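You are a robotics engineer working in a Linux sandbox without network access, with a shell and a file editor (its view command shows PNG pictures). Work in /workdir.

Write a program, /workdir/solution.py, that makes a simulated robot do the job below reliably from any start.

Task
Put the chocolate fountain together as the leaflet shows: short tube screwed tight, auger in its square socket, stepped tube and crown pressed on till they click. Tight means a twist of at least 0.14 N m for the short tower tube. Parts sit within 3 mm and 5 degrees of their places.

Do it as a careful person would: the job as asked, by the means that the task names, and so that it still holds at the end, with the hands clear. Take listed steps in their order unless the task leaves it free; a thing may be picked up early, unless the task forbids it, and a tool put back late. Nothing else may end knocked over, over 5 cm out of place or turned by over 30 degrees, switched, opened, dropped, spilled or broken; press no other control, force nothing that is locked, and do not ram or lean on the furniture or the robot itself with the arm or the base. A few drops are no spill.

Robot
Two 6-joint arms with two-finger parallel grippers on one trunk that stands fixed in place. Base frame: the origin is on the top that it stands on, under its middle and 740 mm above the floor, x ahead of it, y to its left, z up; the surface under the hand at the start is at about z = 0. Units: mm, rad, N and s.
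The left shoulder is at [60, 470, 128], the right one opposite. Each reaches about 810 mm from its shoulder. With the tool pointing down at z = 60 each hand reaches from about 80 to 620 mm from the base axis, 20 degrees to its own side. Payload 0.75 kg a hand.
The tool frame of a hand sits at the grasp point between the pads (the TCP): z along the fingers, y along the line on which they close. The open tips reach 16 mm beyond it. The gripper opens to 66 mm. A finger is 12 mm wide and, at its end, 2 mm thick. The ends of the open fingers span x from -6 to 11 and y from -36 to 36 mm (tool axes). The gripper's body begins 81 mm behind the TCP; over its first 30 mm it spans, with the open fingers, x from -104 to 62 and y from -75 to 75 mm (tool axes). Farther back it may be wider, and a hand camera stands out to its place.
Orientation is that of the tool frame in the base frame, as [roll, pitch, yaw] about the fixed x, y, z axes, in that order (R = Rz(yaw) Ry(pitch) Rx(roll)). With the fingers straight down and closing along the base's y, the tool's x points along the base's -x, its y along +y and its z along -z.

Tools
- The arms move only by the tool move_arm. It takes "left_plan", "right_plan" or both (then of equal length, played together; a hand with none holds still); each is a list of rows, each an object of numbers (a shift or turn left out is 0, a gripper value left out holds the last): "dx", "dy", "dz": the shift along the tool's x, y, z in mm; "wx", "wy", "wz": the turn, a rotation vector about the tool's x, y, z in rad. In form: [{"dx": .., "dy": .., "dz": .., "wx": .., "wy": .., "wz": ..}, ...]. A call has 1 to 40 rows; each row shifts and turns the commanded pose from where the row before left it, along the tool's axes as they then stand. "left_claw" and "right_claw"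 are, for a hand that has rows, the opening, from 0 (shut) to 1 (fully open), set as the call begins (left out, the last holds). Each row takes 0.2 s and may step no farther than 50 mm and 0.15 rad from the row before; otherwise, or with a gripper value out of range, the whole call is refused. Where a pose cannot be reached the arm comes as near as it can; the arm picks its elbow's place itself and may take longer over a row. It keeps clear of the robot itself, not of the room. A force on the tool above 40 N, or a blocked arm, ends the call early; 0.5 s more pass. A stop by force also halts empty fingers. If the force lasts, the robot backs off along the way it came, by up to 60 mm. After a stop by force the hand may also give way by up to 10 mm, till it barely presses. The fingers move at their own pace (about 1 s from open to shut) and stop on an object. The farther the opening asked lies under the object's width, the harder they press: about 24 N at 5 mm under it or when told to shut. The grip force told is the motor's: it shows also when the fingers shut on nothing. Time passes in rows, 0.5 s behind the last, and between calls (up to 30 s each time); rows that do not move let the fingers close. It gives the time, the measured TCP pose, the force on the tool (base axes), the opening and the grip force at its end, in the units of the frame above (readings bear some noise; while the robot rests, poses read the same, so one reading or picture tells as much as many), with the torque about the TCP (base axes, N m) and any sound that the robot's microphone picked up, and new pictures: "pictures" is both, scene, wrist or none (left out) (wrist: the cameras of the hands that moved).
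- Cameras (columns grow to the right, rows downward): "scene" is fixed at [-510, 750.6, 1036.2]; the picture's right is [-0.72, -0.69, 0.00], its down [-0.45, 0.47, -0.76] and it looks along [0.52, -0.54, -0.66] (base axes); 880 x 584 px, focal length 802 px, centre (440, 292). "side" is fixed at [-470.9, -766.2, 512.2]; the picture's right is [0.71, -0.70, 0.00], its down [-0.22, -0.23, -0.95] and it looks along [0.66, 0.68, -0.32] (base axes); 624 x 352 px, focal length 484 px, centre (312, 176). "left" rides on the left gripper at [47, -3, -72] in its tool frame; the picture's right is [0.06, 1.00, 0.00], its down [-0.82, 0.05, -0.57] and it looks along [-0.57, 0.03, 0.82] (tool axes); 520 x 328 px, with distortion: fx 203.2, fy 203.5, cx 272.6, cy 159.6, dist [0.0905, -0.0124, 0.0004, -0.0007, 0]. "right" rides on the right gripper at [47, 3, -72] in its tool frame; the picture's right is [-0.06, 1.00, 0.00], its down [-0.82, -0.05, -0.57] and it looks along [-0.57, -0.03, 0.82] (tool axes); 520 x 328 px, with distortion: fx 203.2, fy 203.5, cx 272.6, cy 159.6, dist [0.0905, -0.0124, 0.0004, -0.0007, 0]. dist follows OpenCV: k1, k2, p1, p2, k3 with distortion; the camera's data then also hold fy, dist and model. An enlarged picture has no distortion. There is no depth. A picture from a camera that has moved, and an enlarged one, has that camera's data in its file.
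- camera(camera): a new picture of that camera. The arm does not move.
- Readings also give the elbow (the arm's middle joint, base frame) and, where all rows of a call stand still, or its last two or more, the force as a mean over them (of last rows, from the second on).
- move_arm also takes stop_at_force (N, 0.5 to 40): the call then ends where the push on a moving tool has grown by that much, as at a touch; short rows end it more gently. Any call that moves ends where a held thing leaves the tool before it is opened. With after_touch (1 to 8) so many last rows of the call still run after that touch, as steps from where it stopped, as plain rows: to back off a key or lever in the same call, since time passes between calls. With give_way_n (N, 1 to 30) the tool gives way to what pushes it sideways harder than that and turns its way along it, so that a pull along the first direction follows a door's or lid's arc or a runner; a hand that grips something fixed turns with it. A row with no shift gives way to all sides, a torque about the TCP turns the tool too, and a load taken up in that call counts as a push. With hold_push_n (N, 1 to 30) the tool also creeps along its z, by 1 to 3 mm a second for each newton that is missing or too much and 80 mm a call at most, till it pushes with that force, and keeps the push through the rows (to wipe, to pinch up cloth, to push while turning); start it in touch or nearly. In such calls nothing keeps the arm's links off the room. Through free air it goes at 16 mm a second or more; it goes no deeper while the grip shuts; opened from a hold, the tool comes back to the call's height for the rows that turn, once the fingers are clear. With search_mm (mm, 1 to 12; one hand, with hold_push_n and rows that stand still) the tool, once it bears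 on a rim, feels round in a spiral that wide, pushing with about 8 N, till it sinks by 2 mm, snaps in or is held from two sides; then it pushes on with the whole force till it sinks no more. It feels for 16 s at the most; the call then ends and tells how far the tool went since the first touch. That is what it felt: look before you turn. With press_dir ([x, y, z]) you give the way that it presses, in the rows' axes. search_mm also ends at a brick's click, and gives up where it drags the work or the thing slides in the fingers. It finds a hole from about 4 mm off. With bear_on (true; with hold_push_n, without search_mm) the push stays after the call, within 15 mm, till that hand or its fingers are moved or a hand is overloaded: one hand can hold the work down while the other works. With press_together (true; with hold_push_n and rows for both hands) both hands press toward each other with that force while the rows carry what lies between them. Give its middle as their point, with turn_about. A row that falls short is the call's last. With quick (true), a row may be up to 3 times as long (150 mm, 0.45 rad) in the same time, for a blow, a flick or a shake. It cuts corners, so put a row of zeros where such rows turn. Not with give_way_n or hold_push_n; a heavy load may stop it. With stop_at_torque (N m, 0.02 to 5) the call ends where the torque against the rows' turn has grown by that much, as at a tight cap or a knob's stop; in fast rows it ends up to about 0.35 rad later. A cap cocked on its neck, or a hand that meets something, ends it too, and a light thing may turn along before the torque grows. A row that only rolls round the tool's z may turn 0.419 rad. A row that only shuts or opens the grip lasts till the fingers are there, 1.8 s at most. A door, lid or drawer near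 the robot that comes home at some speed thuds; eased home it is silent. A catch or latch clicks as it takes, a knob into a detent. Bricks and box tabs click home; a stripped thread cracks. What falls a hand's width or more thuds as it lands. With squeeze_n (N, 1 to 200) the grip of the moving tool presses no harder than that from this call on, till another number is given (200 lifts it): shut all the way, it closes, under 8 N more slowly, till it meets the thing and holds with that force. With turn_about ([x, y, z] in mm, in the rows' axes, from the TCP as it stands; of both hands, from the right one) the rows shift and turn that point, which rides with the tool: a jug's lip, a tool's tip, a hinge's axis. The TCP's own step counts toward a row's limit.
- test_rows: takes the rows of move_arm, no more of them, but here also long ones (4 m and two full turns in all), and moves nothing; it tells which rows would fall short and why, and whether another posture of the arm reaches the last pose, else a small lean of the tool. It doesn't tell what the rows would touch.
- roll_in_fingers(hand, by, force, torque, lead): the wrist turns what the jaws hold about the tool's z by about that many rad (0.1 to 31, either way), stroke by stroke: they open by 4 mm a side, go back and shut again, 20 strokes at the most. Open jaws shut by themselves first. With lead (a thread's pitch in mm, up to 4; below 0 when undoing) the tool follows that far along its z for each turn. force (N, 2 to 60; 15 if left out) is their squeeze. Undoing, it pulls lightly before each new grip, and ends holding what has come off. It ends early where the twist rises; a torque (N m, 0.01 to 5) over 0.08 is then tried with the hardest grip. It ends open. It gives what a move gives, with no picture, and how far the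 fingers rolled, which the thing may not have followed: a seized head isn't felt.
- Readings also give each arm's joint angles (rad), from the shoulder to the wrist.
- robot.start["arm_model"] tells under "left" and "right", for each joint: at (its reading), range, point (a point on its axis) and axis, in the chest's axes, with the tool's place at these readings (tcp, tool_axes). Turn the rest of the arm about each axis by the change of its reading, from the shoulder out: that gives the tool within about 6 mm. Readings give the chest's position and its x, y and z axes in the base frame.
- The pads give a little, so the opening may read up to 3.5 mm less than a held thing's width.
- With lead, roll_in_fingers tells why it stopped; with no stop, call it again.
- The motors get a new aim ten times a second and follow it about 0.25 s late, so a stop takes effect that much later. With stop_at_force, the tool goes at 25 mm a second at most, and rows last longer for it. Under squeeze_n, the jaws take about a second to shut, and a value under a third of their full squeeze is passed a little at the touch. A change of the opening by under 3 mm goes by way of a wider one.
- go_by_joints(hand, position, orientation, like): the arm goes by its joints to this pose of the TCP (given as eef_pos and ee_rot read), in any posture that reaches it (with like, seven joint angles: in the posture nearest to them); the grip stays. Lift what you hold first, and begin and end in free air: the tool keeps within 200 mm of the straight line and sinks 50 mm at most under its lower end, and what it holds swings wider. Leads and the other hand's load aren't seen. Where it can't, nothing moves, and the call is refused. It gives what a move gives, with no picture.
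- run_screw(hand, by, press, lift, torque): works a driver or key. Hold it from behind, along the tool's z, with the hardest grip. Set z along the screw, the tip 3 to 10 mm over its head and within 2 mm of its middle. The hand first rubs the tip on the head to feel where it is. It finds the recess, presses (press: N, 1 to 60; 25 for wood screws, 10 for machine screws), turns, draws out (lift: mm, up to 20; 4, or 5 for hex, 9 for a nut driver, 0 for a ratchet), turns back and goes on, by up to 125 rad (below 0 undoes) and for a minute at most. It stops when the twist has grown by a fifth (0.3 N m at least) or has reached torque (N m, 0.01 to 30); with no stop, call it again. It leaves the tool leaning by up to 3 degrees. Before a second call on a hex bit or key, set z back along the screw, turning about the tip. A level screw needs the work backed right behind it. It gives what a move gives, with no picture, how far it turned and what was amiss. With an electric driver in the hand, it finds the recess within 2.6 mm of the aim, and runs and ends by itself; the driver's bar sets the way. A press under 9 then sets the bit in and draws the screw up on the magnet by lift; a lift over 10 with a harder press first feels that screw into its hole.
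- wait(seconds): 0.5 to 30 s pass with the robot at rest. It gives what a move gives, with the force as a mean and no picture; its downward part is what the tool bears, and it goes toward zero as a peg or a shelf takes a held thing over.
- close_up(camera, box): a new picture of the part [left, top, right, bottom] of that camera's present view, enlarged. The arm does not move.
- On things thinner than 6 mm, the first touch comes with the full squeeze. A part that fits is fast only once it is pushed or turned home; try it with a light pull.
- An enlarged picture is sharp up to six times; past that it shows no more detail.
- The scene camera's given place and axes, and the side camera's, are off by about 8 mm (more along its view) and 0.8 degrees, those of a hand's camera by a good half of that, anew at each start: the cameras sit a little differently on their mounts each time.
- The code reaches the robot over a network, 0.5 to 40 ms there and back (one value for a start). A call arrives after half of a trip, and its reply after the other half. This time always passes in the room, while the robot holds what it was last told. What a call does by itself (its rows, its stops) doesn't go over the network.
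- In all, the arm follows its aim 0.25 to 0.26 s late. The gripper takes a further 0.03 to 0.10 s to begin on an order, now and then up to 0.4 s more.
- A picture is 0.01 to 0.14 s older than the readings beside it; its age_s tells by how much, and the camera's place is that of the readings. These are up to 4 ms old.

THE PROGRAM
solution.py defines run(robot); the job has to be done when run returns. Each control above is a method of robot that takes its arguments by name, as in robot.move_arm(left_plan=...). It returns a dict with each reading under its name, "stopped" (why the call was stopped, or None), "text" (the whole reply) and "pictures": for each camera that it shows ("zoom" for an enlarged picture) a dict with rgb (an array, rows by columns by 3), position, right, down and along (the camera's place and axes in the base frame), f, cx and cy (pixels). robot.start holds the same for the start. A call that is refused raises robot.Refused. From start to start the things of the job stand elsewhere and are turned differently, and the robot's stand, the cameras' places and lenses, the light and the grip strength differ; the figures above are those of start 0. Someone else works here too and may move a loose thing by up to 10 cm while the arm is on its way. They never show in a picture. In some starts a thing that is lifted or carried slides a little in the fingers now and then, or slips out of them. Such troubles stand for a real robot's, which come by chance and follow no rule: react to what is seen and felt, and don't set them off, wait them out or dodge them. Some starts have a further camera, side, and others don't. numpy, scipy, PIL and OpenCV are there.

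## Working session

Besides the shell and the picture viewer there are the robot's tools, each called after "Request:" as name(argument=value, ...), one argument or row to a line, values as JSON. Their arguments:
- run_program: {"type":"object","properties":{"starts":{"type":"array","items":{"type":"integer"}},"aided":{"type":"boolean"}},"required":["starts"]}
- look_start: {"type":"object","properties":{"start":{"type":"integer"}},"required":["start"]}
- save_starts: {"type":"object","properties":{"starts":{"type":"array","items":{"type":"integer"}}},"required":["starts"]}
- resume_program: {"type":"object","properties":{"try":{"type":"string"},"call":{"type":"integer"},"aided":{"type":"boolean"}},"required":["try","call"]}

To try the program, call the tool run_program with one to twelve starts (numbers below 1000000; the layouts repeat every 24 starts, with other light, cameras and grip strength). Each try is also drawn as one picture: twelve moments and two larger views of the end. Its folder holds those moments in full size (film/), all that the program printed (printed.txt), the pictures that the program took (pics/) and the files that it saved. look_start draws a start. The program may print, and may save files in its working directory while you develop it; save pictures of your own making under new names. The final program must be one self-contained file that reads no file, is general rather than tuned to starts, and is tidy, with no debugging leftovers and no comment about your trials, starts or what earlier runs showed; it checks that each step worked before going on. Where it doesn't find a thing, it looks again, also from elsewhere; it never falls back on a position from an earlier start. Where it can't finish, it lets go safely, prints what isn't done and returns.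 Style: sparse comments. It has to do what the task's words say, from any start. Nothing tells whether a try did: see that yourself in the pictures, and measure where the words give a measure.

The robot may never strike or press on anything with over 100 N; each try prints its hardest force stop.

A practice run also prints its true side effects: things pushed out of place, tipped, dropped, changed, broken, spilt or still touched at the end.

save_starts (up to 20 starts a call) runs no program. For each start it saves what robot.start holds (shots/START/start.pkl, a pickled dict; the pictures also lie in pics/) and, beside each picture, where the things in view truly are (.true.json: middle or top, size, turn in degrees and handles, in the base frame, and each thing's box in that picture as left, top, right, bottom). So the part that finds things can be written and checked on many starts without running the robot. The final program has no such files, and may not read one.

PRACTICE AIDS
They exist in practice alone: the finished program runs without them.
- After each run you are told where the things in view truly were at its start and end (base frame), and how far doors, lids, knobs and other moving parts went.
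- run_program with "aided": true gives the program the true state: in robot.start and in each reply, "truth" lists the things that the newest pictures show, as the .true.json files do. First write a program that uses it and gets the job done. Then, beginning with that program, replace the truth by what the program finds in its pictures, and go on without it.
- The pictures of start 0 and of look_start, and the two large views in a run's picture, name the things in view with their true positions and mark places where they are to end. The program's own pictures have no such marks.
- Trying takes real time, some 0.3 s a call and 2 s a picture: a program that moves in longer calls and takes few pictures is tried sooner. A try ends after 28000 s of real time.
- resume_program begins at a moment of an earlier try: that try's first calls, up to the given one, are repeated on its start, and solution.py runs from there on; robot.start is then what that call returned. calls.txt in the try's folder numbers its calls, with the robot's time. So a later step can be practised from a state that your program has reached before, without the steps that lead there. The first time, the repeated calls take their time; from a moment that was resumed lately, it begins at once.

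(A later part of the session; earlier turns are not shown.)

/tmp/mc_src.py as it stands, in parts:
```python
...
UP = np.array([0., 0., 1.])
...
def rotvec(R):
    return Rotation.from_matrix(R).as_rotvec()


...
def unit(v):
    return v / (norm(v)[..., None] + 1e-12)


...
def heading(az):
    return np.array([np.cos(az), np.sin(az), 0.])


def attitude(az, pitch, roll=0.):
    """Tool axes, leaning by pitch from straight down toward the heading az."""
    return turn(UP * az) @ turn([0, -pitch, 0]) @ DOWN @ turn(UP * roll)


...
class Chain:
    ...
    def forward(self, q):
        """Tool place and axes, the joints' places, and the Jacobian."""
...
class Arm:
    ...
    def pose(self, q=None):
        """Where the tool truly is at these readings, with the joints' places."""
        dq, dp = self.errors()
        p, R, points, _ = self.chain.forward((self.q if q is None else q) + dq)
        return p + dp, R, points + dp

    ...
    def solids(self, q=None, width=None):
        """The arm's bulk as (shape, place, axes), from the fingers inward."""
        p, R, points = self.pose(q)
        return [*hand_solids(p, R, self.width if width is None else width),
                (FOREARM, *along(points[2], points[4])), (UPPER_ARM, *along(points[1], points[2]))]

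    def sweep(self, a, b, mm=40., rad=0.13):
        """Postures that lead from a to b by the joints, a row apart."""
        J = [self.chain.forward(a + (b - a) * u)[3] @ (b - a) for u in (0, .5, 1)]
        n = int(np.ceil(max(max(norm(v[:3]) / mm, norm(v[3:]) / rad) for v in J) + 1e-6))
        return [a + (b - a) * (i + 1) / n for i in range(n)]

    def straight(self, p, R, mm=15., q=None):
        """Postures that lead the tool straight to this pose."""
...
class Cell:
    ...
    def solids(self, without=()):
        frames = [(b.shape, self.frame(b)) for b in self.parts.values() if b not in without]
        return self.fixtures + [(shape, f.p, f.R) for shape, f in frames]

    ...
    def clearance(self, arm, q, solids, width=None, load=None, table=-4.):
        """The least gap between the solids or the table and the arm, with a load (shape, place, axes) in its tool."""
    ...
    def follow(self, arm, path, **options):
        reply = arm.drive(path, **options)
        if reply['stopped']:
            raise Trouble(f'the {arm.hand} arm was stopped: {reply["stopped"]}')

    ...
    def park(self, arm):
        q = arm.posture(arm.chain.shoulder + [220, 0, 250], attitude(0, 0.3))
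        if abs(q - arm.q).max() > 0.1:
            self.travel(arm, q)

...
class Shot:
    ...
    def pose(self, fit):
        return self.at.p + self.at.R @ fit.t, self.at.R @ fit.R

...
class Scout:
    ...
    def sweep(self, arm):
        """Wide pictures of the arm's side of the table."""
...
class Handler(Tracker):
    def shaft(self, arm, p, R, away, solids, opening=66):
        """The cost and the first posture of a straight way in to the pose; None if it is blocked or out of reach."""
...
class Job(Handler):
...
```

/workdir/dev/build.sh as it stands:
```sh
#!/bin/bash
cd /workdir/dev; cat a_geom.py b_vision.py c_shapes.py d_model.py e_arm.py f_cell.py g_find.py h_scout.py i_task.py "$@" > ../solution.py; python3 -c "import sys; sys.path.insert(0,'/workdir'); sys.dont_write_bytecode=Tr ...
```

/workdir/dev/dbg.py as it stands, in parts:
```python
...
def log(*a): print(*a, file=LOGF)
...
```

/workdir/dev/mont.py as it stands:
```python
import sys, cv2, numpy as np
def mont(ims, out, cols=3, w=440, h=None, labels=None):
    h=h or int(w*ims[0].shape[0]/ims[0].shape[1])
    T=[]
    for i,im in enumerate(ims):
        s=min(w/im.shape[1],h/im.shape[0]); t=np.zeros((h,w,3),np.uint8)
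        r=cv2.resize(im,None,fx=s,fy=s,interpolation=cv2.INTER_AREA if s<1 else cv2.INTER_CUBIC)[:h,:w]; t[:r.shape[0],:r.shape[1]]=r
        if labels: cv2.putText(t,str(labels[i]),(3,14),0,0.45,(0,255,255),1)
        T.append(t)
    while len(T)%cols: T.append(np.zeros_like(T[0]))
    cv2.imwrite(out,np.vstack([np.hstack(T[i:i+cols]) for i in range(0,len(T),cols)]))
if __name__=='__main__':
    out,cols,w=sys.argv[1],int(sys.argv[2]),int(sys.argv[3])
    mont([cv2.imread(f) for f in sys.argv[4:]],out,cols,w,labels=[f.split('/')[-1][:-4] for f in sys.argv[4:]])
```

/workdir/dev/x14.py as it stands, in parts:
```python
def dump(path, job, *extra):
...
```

Request:
run_program(
  starts=[43,60,61,62,63,64,65,66,67,68,69,70],
  aided=false,
)

```text
start 43: the program ran to its end; ended at 1016 s after 590 calls; force stops 0; side effects: none; picture: runs/034_start43/film.png
truly, at the start (base frame, mm): fountain auger middle [257.0, -214.0, 101.0], turned -87.0 degrees; large fountain tier middle [339.0, 223.0, 21.0], turned 178.0 degrees; middle fountain tier middle [427.0, -215.0, 19.0], turned -178.0 degrees; small fountain tier middle [461.0, -459.0, 17.0], turned -40.0 degrees; short tower tube middle [1.0, -211.0, 38.0], turned 167.0 degrees; stepped tower tube middle [120.0, 158.0, 56.0], turned 175.0 degrees; fountain crown middle [198.0, 418.0, 16.0], turned 44.0 degrees; fountain base middle [300.0, 0.0, 52.0], turned -90.0 degrees; auger stand middle [257.0, -214.0, 11.0], turned -87.0 degrees; fountain leaflet middle [576.0, 308.0, 133.0], turned -92.0 degrees
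truly, at the end (base frame, mm): fountain auger middle [300.0, 1.0, 174.0], turned -90.0 degrees; large fountain tier middle [300.0, 0.0, 128.0], turned -153.0 degrees; middle fountain tier middle [300.0, 0.0, 174.0], turned -117.0 degrees; small fountain tier middle [300.0, 0.0, 214.0], turned 86.0 degrees; stepped tower tube middle [300.0, 0.0, 197.0], turned -109.0 degrees; fountain crown middle [300.0, 0.0, 257.0], turned -106.0 degrees; fountain leaflet middle [576.0, 308.0, 133.0], turned -92.0 degrees
The short tube is tightened with 0.35 N m.
The short tube is in place.
The auger is in place.
The large tier is in place.
Setback with the stepped tube: the stepped tube does not show in the hand.
The stepped tube is in place.
The middle tier is in place.
The small tier is in place.
Setback with the crown: the crown is not where it was.
The crown is in place.

start 60: the program ran to its end; ended at 783 s after 481 calls; force stops 0; side effects: none; picture: runs/034_start60/film.png
truly, at the start (base frame, mm): fountain auger middle [178.0, -197.0, 101.0], turned -84.0 degrees; large fountain tier middle [217.0, 292.0, 21.0], turned -178.0 degrees; middle fountain tier middle [329.0, -192.0, 19.0], turned 166.0 degrees; small fountain tier middle [221.0, -350.0, 17.0], turned 153.0 degrees; short tower tube middle [54.0, -167.0, 38.0], turned -49.0 degrees; stepped tower tube middle [89.0, 66.0, 56.0], turned -107.0 degrees; fountain crown middle [343.0, 220.0, 16.0], turned 153.0 degrees; fountain base middle [250.0, 50.0, 52.0], turned -90.0 degrees; auger stand middle [178.0, -197.0, 11.0], turned -84.0 degrees; fountain leaflet middle [527.0, 354.0, 133.0], turned -90.0 degrees
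truly, at the end (base frame, mm): fountain auger middle [250.0, 50.0, 174.0], turned -89.0 degrees; large fountain tier middle [250.0, 49.0, 128.0], turned 116.0 degrees; middle fountain tier middle [250.0, 50.0, 174.0], turned 137.0 degrees; small fountain tier middle [250.0, 50.0, 214.0], turned 107.0 degrees; short tower tube middle [250.0, 50.0, 116.0], turned 116.0 degrees; stepped tower tube middle [250.0, 50.0, 197.0], turned -91.0 degrees; fountain crown middle [250.0, 50.0, 257.0], turned -159.0 degrees; fountain leaflet middle [527.0, 354.0, 133.0], turned -90.0 degrees
The short tube is tightened with 0.55 N m.
The short tube is in place.
The auger is in place.
The large tier is in place.
The stepped tube is in place.
The middle tier is in place.
The small tier is in place.
The crown is in place.

start 61: the program ran to its end; ended at 740 s after 458 calls; force stops 0; side effects: none; picture: runs/034_start61/film.png
truly, at the start (base frame, mm): fountain auger middle [223.0, -195.0, 101.0], turned -59.0 degrees; large fountain tier middle [342.0, 278.0, 21.0], turned -102.0 degrees; middle fountain tier middle [466.0, -148.0, 19.0], turned -127.0 degrees; small fountain tier middle [342.0, -388.0, 17.0], turned -73.0 degrees; short tower tube middle [57.0, -164.0, 38.0], turned 113.0 degrees; stepped tower tube middle [194.0, 296.0, 56.0], turned 4.0 degrees; fountain crown middle [319.0, 434.0, 16.0], turned -32.0 degrees; fountain base middle [250.0, 0.0, 52.0], turned -90.0 degrees; auger stand middle [223.0, -195.0, 11.0], turned -59.0 degrees; fountain leaflet middle [540.0, 302.0, 133.0], turned -90.0 degrees
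truly, at the end (base frame, mm): fountain auger middle [251.0, 0.0, 174.0], turned -91.0 degrees; large fountain tier middle [251.0, 0.0, 128.0], turned -103.0 degrees; middle fountain tier middle [250.0, 0.0, 174.0], turned -69.0 degrees; small fountain tier middle [250.0, -1.0, 214.0], turned 58.0 degrees; short tower tube middle [250.0, 0.0, 116.0], turned -99.0 degrees; stepped tower tube middle [250.0, 0.0, 197.0], turned -88.0 degrees; fountain crown middle [250.0, 0.0, 257.0], turned 176.0 degrees; fountain leaflet middle [540.0, 302.0, 133.0], turned -90.0 degrees
The short tube is tightened with 0.48 N m.
The short tube is in place.
The auger is in place.
The large tier is in place.
The stepped tube is in place.
The middle tier is in place.
The small tier is in place.
The crown is in place.

start 62: the program ran to its end; ended at 1359 s after 632 calls; force stops 0; side effects: none; picture: runs/034_start62/film.png
truly, at the start (base frame, mm): fountain auger middle [270.0, -262.0, 101.0], turned -72.0 degrees; large fountain tier middle [254.0, 220.0, 21.0], turned -91.0 degrees; middle fountain tier middle [422.0, -214.0, 19.0], turned 42.0 degrees; small fountain tier middle [133.0, -286.0, 17.0], turned 14.0 degrees; short tower tube middle [221.0, -155.0, 38.0], turned 114.0 degrees; stepped tower tube middle [227.0, 396.0, 56.0], turned 53.0 degrees; fountain crown middle [45.0, 125.0, 16.0], turned -153.0 degrees; fountain base middle [300.0, 0.0, 52.0], turned -90.0 degrees; auger stand middle [270.0, -262.0, 11.0], turned -72.0 degrees; fountain leaflet middle [579.0, 330.0, 133.0], turned -89.0 degrees
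truly, at the end (base frame, mm): fountain auger middle [300.0, 0.0, 174.0], turned -91.0 degrees; large fountain tier middle [300.0, 0.0, 128.0], turned -134.0 degrees; middle fountain tier middle [301.0, 0.0, 174.0], turned 105.0 degrees; small fountain tier middle [300.0, 0.0, 214.0], turned -94.0 degrees; short tower tube middle [300.0, 0.0, 116.0], turned 174.0 degrees; stepped tower tube middle [300.0, 0.0, 197.0], turned -81.0 degrees; fountain crown middle [300.0, 0.0, 257.0], turned -38.0 degrees; auger stand middle [269.0, -262.0, 11.0], turned -72.0 degrees; fountain leaflet middle [579.0, 330.0, 133.0], turned -89.0 degrees
Setback with the short tube: a part has left the right hand.
The short tube is tightened with 0.27 N m.
The short tube is in place.
The auger is in place.
Setback with the large tier: a part has left the left hand.
Setback with the large tier: a part has left the left hand.
The large tier is in place.
The stepped tube is in place.
The middle tier is in place.
The small tier is in place.
The crown is in place.

start 63: the program ran to its end; ended at 980 s after 531 calls; force stops 0; side effects: none; picture: runs/034_start63/film.png
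truly, at the start (base frame, mm): fountain auger middle [257.0, -336.0, 101.0], turned -99.0 degrees; large fountain tier middle [289.0, 343.0, 21.0], turned -89.0 degrees; middle fountain tier middle [40.0, -175.0, 19.0], turned 42.0 degrees; small fountain tier middle [417.0, -263.0, 17.0], turned 75.0 degrees; short tower tube middle [95.0, -31.0, 38.0], turned 65.0 degrees; stepped tower tube middle [298.0, 161.0, 56.0], turned 20.0 degrees; fountain crown middle [62.0, 308.0, 16.0], turned 160.0 degrees; fountain base middle [300.0, -50.0, 52.0], turned -90.0 degrees; auger stand middle [257.0, -336.0, 11.0], turned -99.0 degrees; fountain leaflet middle [568.0, 214.0, 133.0], turned -89.0 degrees
truly, at the end (base frame, mm): fountain auger middle [300.0, -50.0, 174.0], turned -90.0 degrees; large fountain tier middle [300.0, -50.0, 128.0], turned -28.0 degrees; middle fountain tier middle [300.0, -50.0, 174.0], turned -24.0 degrees; small fountain tier middle [300.0, -50.0, 214.0], turned 163.0 degrees; short tower tube middle [300.0, -50.0, 116.0], turned 169.0 degrees; stepped tower tube middle [300.0, -50.0, 197.0], turned -64.0 degrees; fountain crown middle [300.0, -50.0, 257.0], turned 39.0 degrees; auger stand middle [256.0, -337.0, 11.0], turned -99.0 degrees
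The short tube is tightened with 0.30 N m.
The short tube is in place.
The auger is in place.
Setback with the large tier: a part has left the left hand.
The large tier is in place.
The stepped tube is in place.
The middle tier is in place.
The small tier is in place.
The crown is in place.

start 64: the program ran to its end; ended at 787 s after 487 calls; force stops 0; side effects: none; picture: runs/034_start64/film.png
truly, at the start (base frame, mm): fountain auger middle [248.0, -187.0, 101.0], turned -100.0 degrees; large fountain tier middle [346.0, 228.0, 21.0], turned -5.0 degrees; middle fountain tier middle [456.0, -253.0, 19.0], turned 127.0 degrees; small fountain tier middle [222.0, -488.0, 17.0], turned -107.0 degrees; short tower tube middle [113.0, -61.0, 38.0], turned 85.0 degrees; stepped tower tube middle [150.0, 212.0, 56.0], turned 17.0 degrees; fountain crown middle [239.0, 509.0, 16.0], turned 97.0 degrees; fountain base middle [300.0, 0.0, 52.0], turned -90.0 degrees; auger stand middle [248.0, -187.0, 11.0], turned -100.0 degrees; fountain leaflet middle [575.0, 285.0, 133.0], turned -93.0 degrees
truly, at the end (base frame, mm): fountain auger middle [300.0, 1.0, 174.0], turned -90.0 degrees; large fountain tier middle [300.0, 0.0, 128.0], turned 9.0 degrees; middle fountain tier middle [300.0, 0.0, 174.0], turned -158.0 degrees; small fountain tier middle [299.0, 1.0, 214.0], turned 102.0 degrees; short tower tube middle [300.0, 0.0, 116.0], turned -176.0 degrees; stepped tower tube middle [300.0, 0.0, 197.0], turned 103.0 degrees; fountain crown middle [300.0, 0.0, 257.0], turned -83.0 degrees
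The short tube is tightened with 0.62 N m.
The short tube is in place.
The auger is in place.
The large tier is in place.
The stepped tube is in place.
The middle tier is in place.
The small tier is in place.
The crown is in place.

start 65: the program ran to its end; ended at 825 s after 477 calls; force stops 0; side effects: none; picture: runs/034_start65/film.png
truly, at the start (base frame, mm): fountain auger middle [121.0, -207.0, 101.0], turned -123.0 degrees; large fountain tier middle [343.0, 286.0, 21.0], turned -86.0 degrees; middle fountain tier middle [379.0, -165.0, 19.0], turned 179.0 degrees; small fountain tier middle [188.0, -362.0, 17.0], turned 80.0 degrees; short tower tube middle [11.0, 110.0, 38.0], turned -154.0 degrees; stepped tower tube middle [102.0, 288.0, 56.0], turned -53.0 degrees; fountain crown middle [213.0, 376.0, 16.0], turned -89.0 degrees; fountain base middle [250.0, 50.0, 52.0], turned -90.0 degrees; auger stand middle [121.0, -207.0, 11.0], turned -123.0 degrees; fountain leaflet middle [551.0, 368.0, 133.0], turned -89.0 degrees
truly, at the end (base frame, mm): fountain auger middle [250.0, 50.0, 174.0], turned -92.0 degrees; large fountain tier middle [250.0, 49.0, 128.0], turned -129.0 degrees; middle fountain tier middle [250.0, 50.0, 174.0], turned 149.0 degrees; small fountain tier middle [250.0, 51.0, 214.0], turned -17.0 degrees; short tower tube middle [250.0, 50.0, 116.0], turned 50.0 degrees; stepped tower tube middle [250.0, 50.0, 197.0], turned -114.0 degrees; fountain crown middle [250.0, 50.0, 257.0], turned 136.0 degrees; fountain leaflet middle [551.0, 368.0, 133.0], turned -89.0 degrees
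The short tube is tightened with 0.29 N m.
The short tube is in place.
The auger is in place.
Setback with the large tier: a part has left the left hand.
The large tier is in place.
The stepped tube is in place.
The middle tier is in place.
The small tier is in place.
The crown is in place.

start 66: the program ran to its end; ended at 786 s after 487 calls; force stops 0; side effects: none; picture: runs/034_start66/film.png
truly, at the start (base frame, mm): fountain auger middle [127.0, -285.0, 101.0], turned -77.0 degrees; large fountain tier middle [301.0, 262.0, 21.0], turned 103.0 degrees; middle fountain tier middle [327.0, -145.0, 19.0], turned 89.0 degrees; small fountain tier middle [380.0, -309.0, 17.0], turned 116.0 degrees; short tower tube middle [101.0, -145.0, 38.0], turned -75.0 degrees; stepped tower tube middle [122.0, 261.0, 56.0], turned 175.0 degrees; fountain crown middle [197.0, 406.0, 16.0], turned 1.0 degrees; fountain base middle [250.0, 50.0, 52.0], turned -90.0 degrees; auger stand middle [127.0, -285.0, 11.0], turned -77.0 degrees; fountain leaflet middle [550.0, 351.0, 133.0], turned -91.0 degrees
truly, at the end (base frame, mm): fountain auger middle [250.0, 50.0, 174.0], turned -88.0 degrees; large fountain tier middle [250.0, 50.0, 128.0], turned 117.0 degrees; middle fountain tier middle [250.0, 50.0, 174.0], turned 41.0 degrees; small fountain tier middle [250.0, 50.0, 214.0], turned -124.0 degrees; short tower tube middle [250.0, 50.0, 116.0], turned 33.0 degrees; stepped tower tube middle [250.0, 50.0, 197.0], turned -125.0 degrees; fountain crown middle [250.0, 50.0, 257.0], turned 180.0 degrees; fountain leaflet middle [550.0, 351.0, 133.0], turned -91.0 degrees; auger stand middle [127.0, -287.0, 11.0], turned -77.0 degrees
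The short tube is tightened with 0.29 N m.
The short tube is in place.
The auger is in place.
The large tier is in place.
The stepped tube is in place.
The middle tier is in place.
The small tier is in place.
The crown is in place.

start 67: the program ran to its end; ended at 859 s after 541 calls; force stops 0; side effects: none; picture: runs/034_start67/film.png
truly, at the start (base frame, mm): fountain auger middle [257.0, -214.0, 101.0], turned -87.0 degrees; large fountain tier middle [339.0, 223.0, 21.0], turned 178.0 degrees; middle fountain tier middle [426.0, -215.0, 19.0], turned -178.0 degrees; small fountain tier middle [461.0, -459.0, 17.0], turned -40.0 degrees; short tower tube middle [1.0, -211.0, 38.0], turned 167.0 degrees; stepped tower tube middle [120.0, 158.0, 56.0], turned 175.0 degrees; fountain crown middle [198.0, 418.0, 16.0], turned 44.0 degrees; fountain base middle [300.0, 0.0, 52.0], turned -90.0 degrees; auger stand middle [257.0, -214.0, 11.0], turned -87.0 degrees; fountain leaflet middle [577.0, 307.0, 133.0], turned -92.0 degrees
truly, at the end (base frame, mm): fountain auger middle [300.0, 0.0, 174.0], turned -90.0 degrees; large fountain tier middle [300.0, 0.0, 128.0], turned -152.0 degrees; middle fountain tier middle [300.0, -1.0, 174.0], turned -113.0 degrees; small fountain tier middle [300.0, 1.0, 214.0], turned 98.0 degrees; short tower tube middle [300.0, 0.0, 116.0], turned -70.0 degrees; stepped tower tube middle [300.0, 0.0, 197.0], turned -114.0 degrees; fountain crown middle [300.0, 0.0, 257.0], turned -147.0 degrees; fountain leaflet middle [577.0, 307.0, 133.0], turned -92.0 degrees
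The short tube is tightened with 0.33 N m.
The short tube is in place.
The auger is in place.
The large tier is in place.
Setback with the stepped tube: the stepped tube does not go onto the short tube.
The stepped tube is in place.
The middle tier is in place.
The small tier is in place.
The crown is in place.

start 68: the program ran to its end; ended at 1045 s after 524 calls; force stops 0; side effects: none; picture: runs/034_start68/film.png
truly, at the start (base frame, mm): fountain auger middle [162.0, -157.0, 101.0], turned -115.0 degrees; large fountain tier middle [355.0, 386.0, 21.0], turned -170.0 degrees; middle fountain tier middle [506.0, -244.0, 19.0], turned 83.0 degrees; small fountain tier middle [287.0, -383.0, 17.0], turned -173.0 degrees; short tower tube middle [184.0, -261.0, 38.0], turned 98.0 degrees; stepped tower tube middle [259.0, 202.0, 56.0], turned 79.0 degrees; fountain crown middle [158.0, 331.0, 16.0], turned 94.0 degrees; fountain base middle [300.0, 50.0, 52.0], turned -90.0 degrees; auger stand middle [162.0, -157.0, 11.0], turned -115.0 degrees
truly, at the end (base frame, mm): fountain auger middle [300.0, 50.0, 174.0], turned -87.0 degrees; large fountain tier middle [300.0, 50.0, 128.0], turned 85.0 degrees; middle fountain tier middle [300.0, 50.0, 174.0], turned 159.0 degrees; small fountain tier middle [300.0, 50.0, 214.0], turned -37.0 degrees; stepped tower tube middle [300.0, 50.0, 197.0], turned 105.0 degrees; fountain crown middle [126.0, 334.0, 25.0], turned 87.0 degrees; fountain leaflet middle [577.0, 349.0, 133.0], turned -92.0 degrees
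The short tube is tightened with 0.29 N m.
The short tube is in place.
The auger is in place.
The large tier is in place.
The stepped tube is in place.
The middle tier is in place.
The small tier is in place.
Setback with the crown: a part has left the left hand.
Setback with the crown: the crown is not where it was.
Setback with the crown: the crown is not where it was.
Setback with the crown: the crown is not where it was.
Stopped, as the crown is not where it was. Not done: crown

start 69: the program ran to its end; ended at 772 s after 461 calls; force stops 0; side effects: none; picture: runs/034_start69/film.png
truly, at the start (base frame, mm): fountain auger middle [104.0, -353.0, 101.0], turned -90.0 degrees; large fountain tier middle [182.0, 150.0, 21.0], turned -91.0 degrees; middle fountain tier middle [375.0, -239.0, 19.0], turned -97.0 degrees; small fountain tier middle [232.0, -285.0, 17.0], turned 70.0 degrees; short tower tube middle [19.0, -255.0, 38.0], turned 161.0 degrees; stepped tower tube middle [408.0, -16.0, 56.0], turned 129.0 degrees; fountain crown middle [328.0, 193.0, 16.0], turned 68.0 degrees; fountain leaflet middle [492.0, 324.0, 133.0], turned -90.0 degrees; auger stand middle [104.0, -353.0, 11.0], turned -90.0 degrees
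truly, at the end (base frame, mm): fountain auger middle [250.0, -50.0, 174.0], turned -90.0 degrees; large fountain tier middle [249.0, -49.0, 128.0], turned -137.0 degrees; middle fountain tier middle [250.0, -49.0, 174.0], turned -99.0 degrees; small fountain tier middle [250.0, -50.0, 214.0], turned 159.0 degrees; short tower tube middle [250.0, -50.0, 116.0], turned -47.0 degrees; stepped tower tube middle [250.0, -50.0, 197.0], turned 115.0 degrees; fountain crown middle [250.0, -50.0, 257.0], turned -22.0 degrees; fountain leaflet middle [492.0, 324.0, 133.0], turned -90.0 degrees; auger stand middle [105.0, -354.0, 11.0], turned -90.0 degrees
The short tube is tightened with 0.48 N m.
The short tube is in place.
The auger is in place.
The large tier is in place.
The stepped tube is in place.
The middle tier is in place.
The small tier is in place.
The crown is in place.

start 70: the program ran to its end; ended at 814 s after 523 calls; force stops 0; side effects: none; picture: runs/034_start70/film.png
truly, at the start (base frame, mm): fountain auger middle [215.0, -281.0, 101.0], turned -98.0 degrees; large fountain tier middle [274.0, 427.0, 21.0], turned -73.0 degrees; middle fountain tier middle [409.0, -285.0, 19.0], turned -63.0 degrees; small fountain tier middle [298.0, -473.0, 17.0], turned 124.0 degrees; short tower tube middle [198.0, -157.0, 38.0], turned 96.0 degrees; stepped tower tube middle [315.0, 242.0, 56.0], turned -4.0 degrees; fountain crown middle [199.0, 170.0, 16.0], turned -170.0 degrees; auger stand middle [215.0, -281.0, 11.0], turned -98.0 degrees; fountain leaflet middle [560.0, 267.0, 133.0], turned -99.0 degrees; fountain base middle [300.0, 0.0, 52.0], turned -90.0 degrees
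truly, at the end (base frame, mm): fountain auger middle [300.0, 0.0, 174.0], turned -90.0 degrees; large fountain tier middle [300.0, 0.0, 128.0], turned -159.0 degrees; middle fountain tier middle [300.0, 0.0, 174.0], turned 26.0 degrees; small fountain tier middle [300.0, 0.0, 214.0], turned -101.0 degrees; short tower tube middle [300.0, 0.0, 116.0], turned -99.0 degrees; stepped tower tube middle [300.0, 0.0, 197.0], turned -85.0 degrees; fountain crown middle [300.0, 0.0, 257.0], turned 101.0 degrees; auger stand middle [214.0, -282.0, 11.0], turned -98.0 degrees
The short tube is tightened with 0.51 N m.
The short tube is in place.
The auger is in place.
The large tier is in place.
The stepped tube is in place.
The middle tier is in place.
The small tier is in place.
The crown is in place.
```

```bash
cd /workdir; ls runs/034_start68 | head; ls runs/034_start68/pics | grep png | tail -50 | tr '\n' ' '; tail -n 95 runs/034_start68/calls.txt | cut -c1-150
```

```text
calls.txt
film
film.png
pics
printed.txt
solution.py
423_zoom.png 424_zoom.png 425_zoom.png 429_zoom.png 434_zoom.png 440_scene.png 441_side.png 443_left.png 445_left.png 447_left.png 450_right.png 452_right.png 454_right.png 456_right.png 460_zoom.png 462_zoom.png 465_zoom.png 468_zoom.png 471_zoom.png 479_zoom.png 485_scene.png 486_side.png 488_left.png 490_left.png 492_left.png 495_right.png 497_right.png 499_right.png 501_right.png 504_zoom.png 506_zoom.png 510_zoom.png 512_zoom.png 515_zoom.png 523_zoom.png 529_scene.png 530_side.png 532_left.png 534_left.png 536_left.png 539_right.png 541_right.png 543_right.png 545_right.png 548_zoom.png 550_zoom.png 554_zoom.png 556_zoom.png 559_zoom.png 565_zoom.png 430 767.3 s move_arm
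431 768.1 s move_arm
432 769.0 s move_arm
433 769.3 s close_up
434 771.3 s move_arm
435 772.3 s move_arm
436 774.6 s move_arm
437 776.9 s move_arm
438 778.5 s move_arm
439 778.5 s camera
440 778.6 s camera
441 782.7 s move_arm
442 782.7 s camera
443 785.8 s move_arm
444 785.8 s camera
445 789.5 s move_arm
446 789.5 s camera
447 792.3 s move_arm
448 795.8 s move_arm
449 795.8 s camera
450 799.3 s move_arm
451 799.3 s camera
452 801.3 s move_arm
453 801.4 s camera
454 804.0 s move_arm
455 804.0 s camera
456 806.9 s move_arm
457 813.1 s move_arm
458 813.2 s close_up
459 815.4 s move_arm
460 815.5 s close_up
461 818.6 s move_arm
462 848.5 s move_arm
463 848.5 s close_up
464 852.5 s move_arm
465 852.6 s close_up
466 855.9 s move_arm
467 890.9 s move_arm
468 891.4 s close_up
469 893.2 s move_arm
470 893.9 s move_arm
471 894.6 s move_arm
472 896.0 s move_arm
473 896.9 s move_arm
474 897.7 s move_arm
475 898.1 s close_up
476 900.4 s move_arm
477 901.4 s move_arm
478 903.7 s move_arm
479 906.0 s move_arm
480 907.6 s move_arm
481 907.6 s camera
482 907.7 s camera
483 912.2 s move_arm
484 912.2 s camera
485 915.5 s move_arm
486 915.5 s camera
487 919.2 s move_arm
488 919.2 s camera
489 922.0 s move_arm
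490 925.5 s move_arm
491 925.5 s camera
492 928.9 s move_arm
493 928.9 s camera
494 931.0 s move_arm
495 931.0 s camera
496 933.7 s move_arm
497 933.7 s camera
498 936.6 s move_arm
499 942.1 s move_arm
500 942.1 s close_up
501 944.4 s move_arm
502 944.5 s close_up
503 947.5 s move_arm
504 977.7 s move_arm
505 977.8 s close_up
506 980.0 s move_arm
507 980.1 s close_up
508 983.4 s move_arm
509 1019.9 s move_arm
510 1020.3 s close_up
511 1022.5 s move_arm
512 1023.2 s move_arm
513 1024.4 s move_arm
514 1025.1 s move_arm
515 1025.8 s move_arm
516 1026.2 s close_up
517 1028.4 s move_arm
518 1029.2 s move_arm
519 1031.5 s move_arm
520 1033.8 s move_arm
521 1035.3 s move_arm
522 1036.9 s move_arm
523 1043.6 s move_arm
524 1045.1 s move_arm
```

View /workdir/runs/034_start68/film.png

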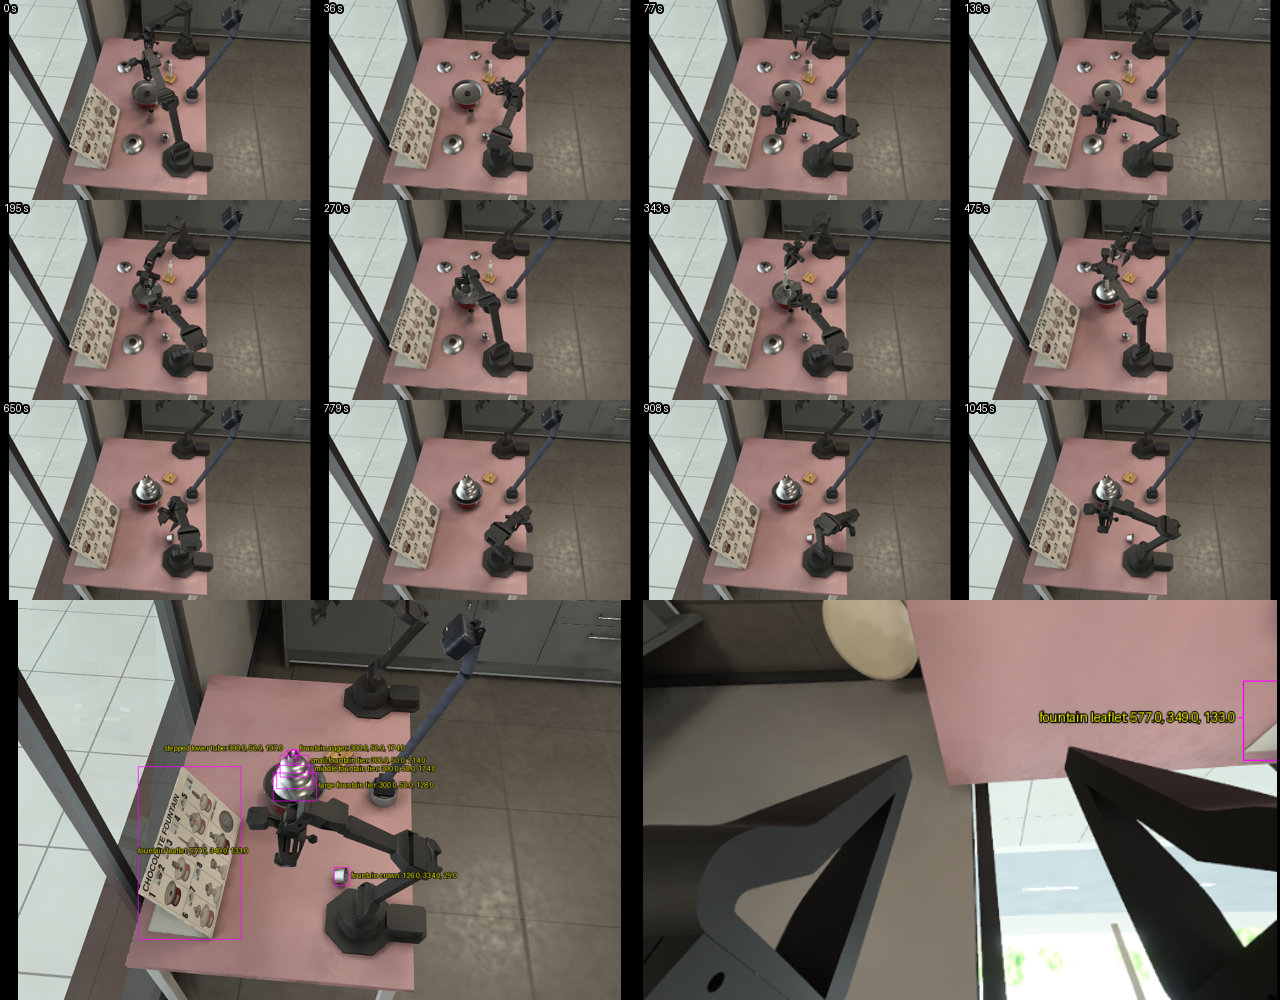

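```bash
cd /workdir/runs/034_start68/pics; python3 /workdir/dev/mont.py /tmp/m.png 4 480 425_zoom.png 429_zoom.png 434_zoom.png 468_zoom.png 471_zoom.png 479_zoom.png 515_zoom.png 523_zoom.png 556_zoom.png 559_zoom.png 565_zoom.png; cat 434_zoom.json; cat 479_zoom.json; sed -n 380,436p ../calls.txt | tr '\n' ';'
```

```text
{"position": [118.4, 263.4, 80.0], "right": [-0.8534, 0.5213, -0.0082], "down": [0.2557, 0.4321, 0.8649], "along": [0.4543, 0.7359, -0.502], "f": 518.3, "cx": 263.8, "cy": 270.3, "age_s": 0.038}{"position": [76.8, 301.4, 157.4], "right": [-0.1901, -0.9429, -0.2736], "down": [-0.9812, 0.1732, 0.0851], "along": [-0.0329, 0.2846, -0.9581], "f": 531.3, "cx": 265.0, "cy": 372.8, "age_s": 0.044}380 618.5 s close_up;381 619.6 s close_up;382 621.1 s close_up;383 622.4 s close_up;384 629.2 s move_arm;385 633.9 s move_arm;386 634.2 s close_up;387 636.7 s move_arm;388 637.9 s move_arm;389 638.8 s move_arm;390 639.8 s move_arm;391 639.8 s close_up;392 642.7 s move_arm;393 644.8 s move_arm;394 646.3 s move_arm;395 648.6 s move_arm;396 650.4 s move_arm;397 650.4 s camera;398 650.5 s camera;399 655.7 s move_arm;400 655.8 s camera;401 658.8 s move_arm;402 658.9 s camera;403 662.5 s move_arm;404 662.6 s camera;405 665.4 s move_arm;406 668.8 s move_arm;407 668.9 s camera;408 672.5 s move_arm;409 672.5 s camera;410 674.5 s move_arm;411 674.5 s camera;412 677.2 s move_arm;413 677.2 s camera;414 680.1 s move_arm;415 686.3 s move_arm;416 686.3 s close_up;417 688.6 s move_arm;418 688.6 s close_up;419 691.7 s move_arm;420 721.5 s move_arm;421 721.5 s close_up;422 725.7 s move_arm;423 725.7 s close_up;424 729.0 s move_arm;425 762.2 s move_arm;426 762.6 s close_up;427 764.5 s move_arm;428 765.3 s move_arm;429 766.0 s move_arm;430 767.3 s move_arm;431 768.1 s move_arm;432 769.0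 s move_arm;433 769.3 s close_up;434 771.3 s move_arm;435 772.3 s move_arm;436 774.6 s move_arm;
```

View /tmp/m.png

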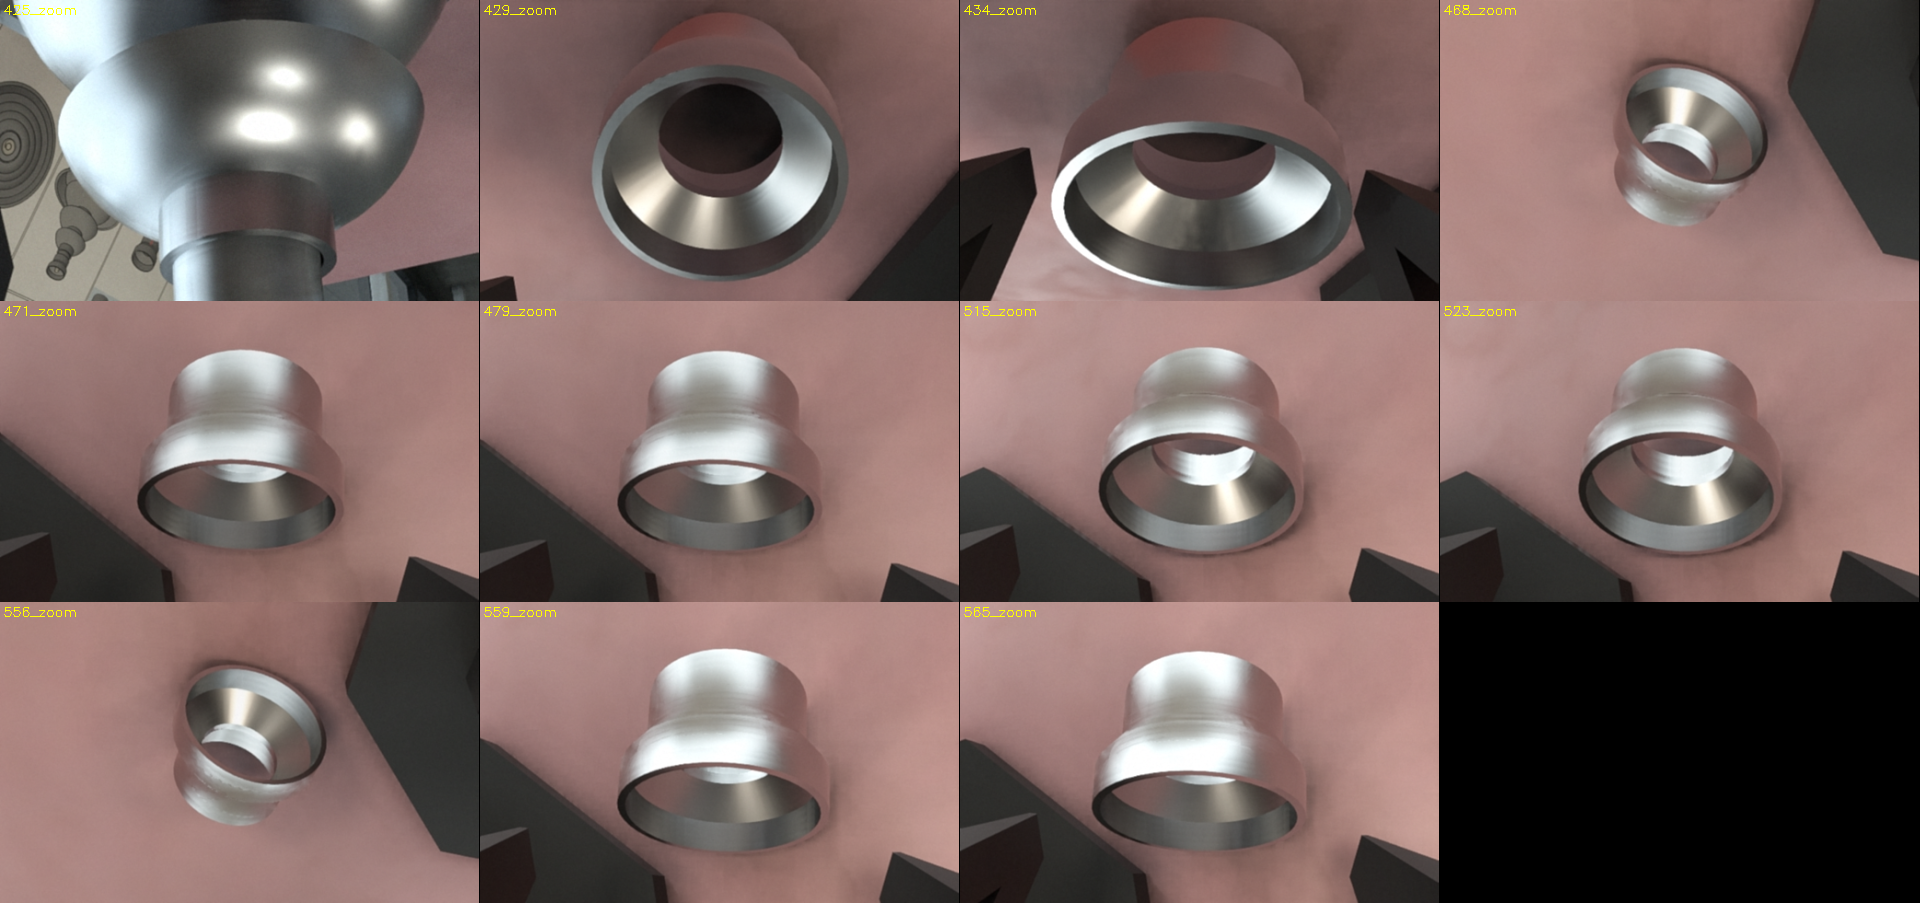

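```bash
cd /workdir/dev; cat ../runs/034_start68/pics/{471,515,559}_zoom.json; cat > x17.py <<'E'


def run(robot):
    job = Job(robot); cell = job.cell; out = []
    for arm in sorted(cell.arms.values(), key=lambda arm: -arm.pose()[0][2]):
        cell.follow(arm, arm.sweep(arm.q, arm.q + [0, -0.25, 0, 0, 0, 0]))
        cell.park(arm)
    def test(arm, path):
        poses = [arm.chain.forward(q)[:2] for q in [arm.q, *path]]
        rows = [dict(zip(('dx', 'dy', 'dz', 'wx', 'wy', 'wz'), np.r_[R0.T @ (p - p0), rotvec(R0.T @ R)].tolist())) for (p0, R0), (p, R) in zip(poses, poses[1:])]
        return robot.test_rows(**{arm.hand + '_plan': rows})
    arm = cell.arms['left']; rng = np.random.default_rng(1); t0 = time.time()
    z, x = unit(np.array([.53, .13, -.83])), np.array([.82, -.3, .48]); x = unit(x - z * (x @ z))
    first = [(np.array([106., 332, 29]), np.stack([x, np.cross(z, x), z], 1))]
    def more():
        while True:
            c = [np.array([60., 470, 0]), np.zeros(3)][int(rng.random() < .3)]
            p = c + rng.uniform(*((125, 260) if c[1] else (60, 130))) * heading(rng.uniform(-2.2, .5) if c[1] else rng.uniform(-.5, 2)) + rng.uniform(15, 45) * UP
            yield p, attitude(rng.uniform(0, 7), rng.uniform(0, 1.1), np.pi * (rng.random() < .2))
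    for p, R in chain(first, more()):
        away = 60 * UP if abs(R[2, 1]) < .15 else -55 * R[:, 2]
        way = job.shaft(arm, p, R, away, cell.solids())
        if not way: continue
        down = arm.straight(p, R, 15, way[1]); sw = arm.sweep(arm.q, way[1], 80, .3)
        if not down or len(sw) > 30: continue
        t = time.time()
        try: r = test(arm, sw + down)
        except robot.Refused as e: log('refused', e); continue
        if len(out) < 2: log(r)
        log(len(out), p.round(), R[:, 2], down[-1], round(cell.clearance(arm, down[-1], cell.solids())), len(sw), len(down), f'{time.time() - t:.1f}s', r['text'][:420].replace('\n', ' | '))
        out.append((p, R, down, len(sw), r['text']))
        if len(out) > 250 or time.time() - t0 > 240: break
    pickle.dump(out, open('probe.pkl', 'wb'))
E
./build.sh dbg.py x17.py
```

```text
{"position": [77.3, 302.2, 162.1], "right": [-0.1689, -0.9471, -0.2729], "down": [-0.9852, 0.1537, 0.0762], "along": [-0.0303, 0.2817, -0.959], "f": 554.7, "cx": 254.8, "cy": 369.4, "age_s": 0.05}{"position": [52.9, 291.0, 147.7], "right": [-0.1953, -0.8851, -0.4225], "down": [-0.9682, 0.2427, -0.0608], "along": [0.1563, 0.3972, -0.9044], "f": 540.9, "cx": 252.3, "cy": 358.0, "age_s": 0.045}{"position": [77.5, 290.7, 156.3], "right": [-0.1909, -0.9113, -0.3647], "down": [-0.9815, 0.1734, 0.0804], "along": [-0.0101, 0.3734, -0.9276], "f": 562.5, "cx": 256.0, "cy": 364.6, "age_s": 0.041}
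```

Request:
run_program(
  starts=[68],
  aided=true,
)

```text
start 68: the program ran to its end; ended at 25 s after 255 calls; force stops 0; side effects: none; picture: runs/035_start68/film.png
truly, at the start (base frame, mm): fountain auger middle [162.0, -157.0, 101.0], turned -115.0 degrees; large fountain tier middle [355.0, 386.0, 21.0], turned -170.0 degrees; middle fountain tier middle [506.0, -244.0, 19.0], turned 83.0 degrees; small fountain tier middle [287.0, -383.0, 17.0], turned -173.0 degrees; short tower tube middle [184.0, -261.0, 38.0], turned 98.0 degrees; stepped tower tube middle [259.0, 202.0, 56.0], turned 79.0 degrees; fountain crown middle [158.0, 331.0, 16.0], turned 94.0 degrees; fountain base middle [300.0, 50.0, 52.0], turned -90.0 degrees; auger stand middle [162.0, -157.0, 11.0], turned -115.0 degrees
truly, at the end (base frame, mm): fountain auger middle [162.0, -157.0, 101.0], turned -115.0 degrees; large fountain tier middle [355.0, 386.0, 21.0], turned -170.0 degrees; middle fountain tier middle [506.0, -244.0, 19.0], turned 83.0 degrees; small fountain tier middle [287.0, -383.0, 17.0], turned -173.0 degrees; short tower tube middle [184.0, -261.0, 38.0], turned 98.0 degrees; stepped tower tube middle [259.0, 202.0, 56.0], turned 79.0 degrees; fountain crown middle [158.0, 331.0, 16.0], turned 94.0 degrees; fountain leaflet middle [577.0, 349.0, 133.0], turned -92.0 degrees
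```

```bash
cd /workdir/runs/035_start68; head -c 3000 log.txt; echo; echo ...; grep -c "" log.txt; grep -E "^[0-9]+ " log.txt | sed -E 's/^[0-9]+ \[[^]]*\] \[[^]]*\] \[[^]]*\] [-0-9]+ [0-9]+ [0-9]+ [0-9.]+s //' | sed -E 's/[-0-9.]+/N/g' | cut -c1-200 | sort | uniq -c | sort -rn | head -20
```

```text
  m0 t=1 right 3 -> [ 277.1 -214.5  336.8] err [ 0.6 -1.  -0.3] rot 0.1 F [1.6, 2.3, -1.8] w 65.9 
  m0 t=4 right 8 -> [ 275.2 -471.   378.7] err [-4.8 -0.9  0.6] rot 0.5 F [4.7, 2.5, 6.1] w 65.9 
  m0 t=5 left 4 -> [265.8  71.4 363.5] err [-0.7  0.   0.2] rot 0.3 F [7.7, -14.9, 13.5] w 65.9 
  m0 t=9 left 14 -> [279.4 474.7 383. ] err [-0.6  4.8  4.9] rot 0.6 F [5.1, -2.6, 8.0] w 65.9 
{'stopped': None, 'text': "left hand would fall short: row 14, 15, 16, 17 (row 14: the arm would meet the robot's body; short by 15.0 mm and 0.035 rad; no clear posture reaches the last pose from here; it does with the tool turned by [0.436, -0.157, 0.262] rad about the base axes)", 'left hand would fall short': "row 14, 15, 16, 17 (row 14: the arm would meet the robot's body; short by 15.0 mm and 0.035 rad; no clear posture reaches the last pose from here; it does with the tool turned by [0.436, -0.157, 0.262] rad about the base axes)", 'truth': [{'name': 'fountain auger', 'centre': [162.0, -157.0, 101.0], 'size': [25.0, 25.0, 191.0], 'yaw': -115.0, 'tilt': 0, 'foot_top_z': [5.0, 196.0]}, {'name': 'large fountain tier', 'centre': [355.0, 386.0, 21.0], 'size': [144.0, 144.0, 42.0], 'yaw': -170.0, 'tilt': 0, 'foot_top_z': [0.0, 42.0]}, {'name': 'middle fountain tier', 'centre': [506.0, -244.0, 19.0], 'size': [116.0, 116.0, 38.0], 'yaw': 83.0, 'tilt': 0, 'foot_top_z': [0.0, 38.0]}, {'name': 'small fountain tier', 'centre': [287.0, -383.0, 17.0], 'size': [90.0, 90.0, 34.0], 'yaw': -173.0, 'tilt':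 0, 'foot_top_z': [0.0, 34.0]}, {'name': 'short tower tube', 'centre': [184.0, -261.0, 38.0], 'size': [50.0, 50.0, 75.0], 'yaw': 98.0, 'tilt': 0, 'foot_top_z': [0.0, 75.0]}, {'name': 'stepped tower tube', 'centre': [259.0, 202.0, 56.0], 'size': [45.0, 45.0, 112.0], 'yaw': 79.0, 'tilt': 0, 'foot_top_z': [0.0, 112.0]}, {'name': 'fountain crown', 'centre': [158.0, 331.0, 16.0], 'size': [54.0, 54.0, 32.0], 'yaw': 94.0, 'tilt': 0, 'foot_top_z': [0.0, 32.0]}, {'name': 'fountain leaflet', 'centre': [577.0, 349.0, 133.0], 'size': [420.0, 193.0, 265.0], 'yaw': -92.0, 'tilt': 0, 'foot_top_z': [0.0, 265.0]}], 'pictures': {}}
0 [106. 332.  29.] [ 0.53  0.13 -0.84] [ 1.92 -0.22  2.71 -0.54  1.08 -1.12] 3 13 4 0.4s left hand would fall short: row 14, 15, 16, 17 (row 14: the arm would meet the robot's body; short by 15.0 mm and 0.035 rad; no clear posture reaches the last pose from here; it does with the tool turned by [0.436, -0.157, 0.262] rad about the base axes)
{'stopped': None, 'text': 'every row is in reach', 'every row is in reach': '', 'truth': [{'name': 'fountain auger', 'centre': [162.0, -157.0, 101.0], 'size': [25.0, 25.0, 191.0], 'yaw': -115.0, 'tilt': 0, 'foot_top_z': [5.0, 196.0]}, {'name': 'large fountain tier', 'centre': [355.0, 386.0, 21.0], 'size': [144.0, 144.0, 42.0], 'yaw': -170.0, 'tilt': 0, 'foot_top_z': [0.0, 42.0]}, {'name': 'middle fountain tier', 'centre': [506.0, -244.0, 19.0], 'size': [116.0, 116.0, 38.0], 'yaw': 83.0, 'tilt': 0, 'foot_top_z': [0.0, 38.0]}, {'n
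...
257
    205 every row is in reach
     11 left hand would fall short: row N, N, N (row N: the arm would meet the robot's body; short by N mm and N rad; no clear posture reaches the last pose from here; it does with the tool turned by [N, N, N
      9 left hand would fall short: row N, N, N, N (row N: the arm would meet the robot's body; short by N mm and N rad; no clear posture reaches the last pose from here; it does with the tool turned by [N, N
      7 left hand would fall short: row N, N (row N: the arm would meet the robot's body; short by N mm and N rad; no clear posture reaches the last pose from here; it does with the tool turned by [N, N, N] r
      7 left hand would fall short: row N (row N: the arm would meet the robot's body; short by N mm and N rad; no clear posture reaches the last pose from here; it does with the tool turned by [N, N, N] rad 
      3 left hand would fall short: row N, N, N, N, N (row N: the arm would meet the robot's body; short by N mm and N rad; no clear posture reaches the last pose from here)
      3 left hand would fall short: row N (row N: the arm would meet the robot's body; short by N mm and N rad; another posture of the arm reaches the last pose)
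      2 left hand would fall short: row N, N, N, N, N, N (row N: the arm would meet the robot's body; short by N mm and N rad; another posture of the arm reaches the last pose)
      2 left hand would fall short: row N, N, N, N, N (row N: the arm would meet the robot's body; short by N mm and N rad; no clear posture reaches the last pose from here; it does with the tool turned by [N
      1 left hand would fall short: row N, N, N, N, N, N (row N: the arm would meet the robot's body; short by N mm and N rad; no clear posture reaches the last pose from here; it does with the tool turned by
      1 left hand would fall short: row N, N, N (row N: the arm would meet the robot's body; short by N mm and N rad; no clear posture reaches the last pose from here)
```

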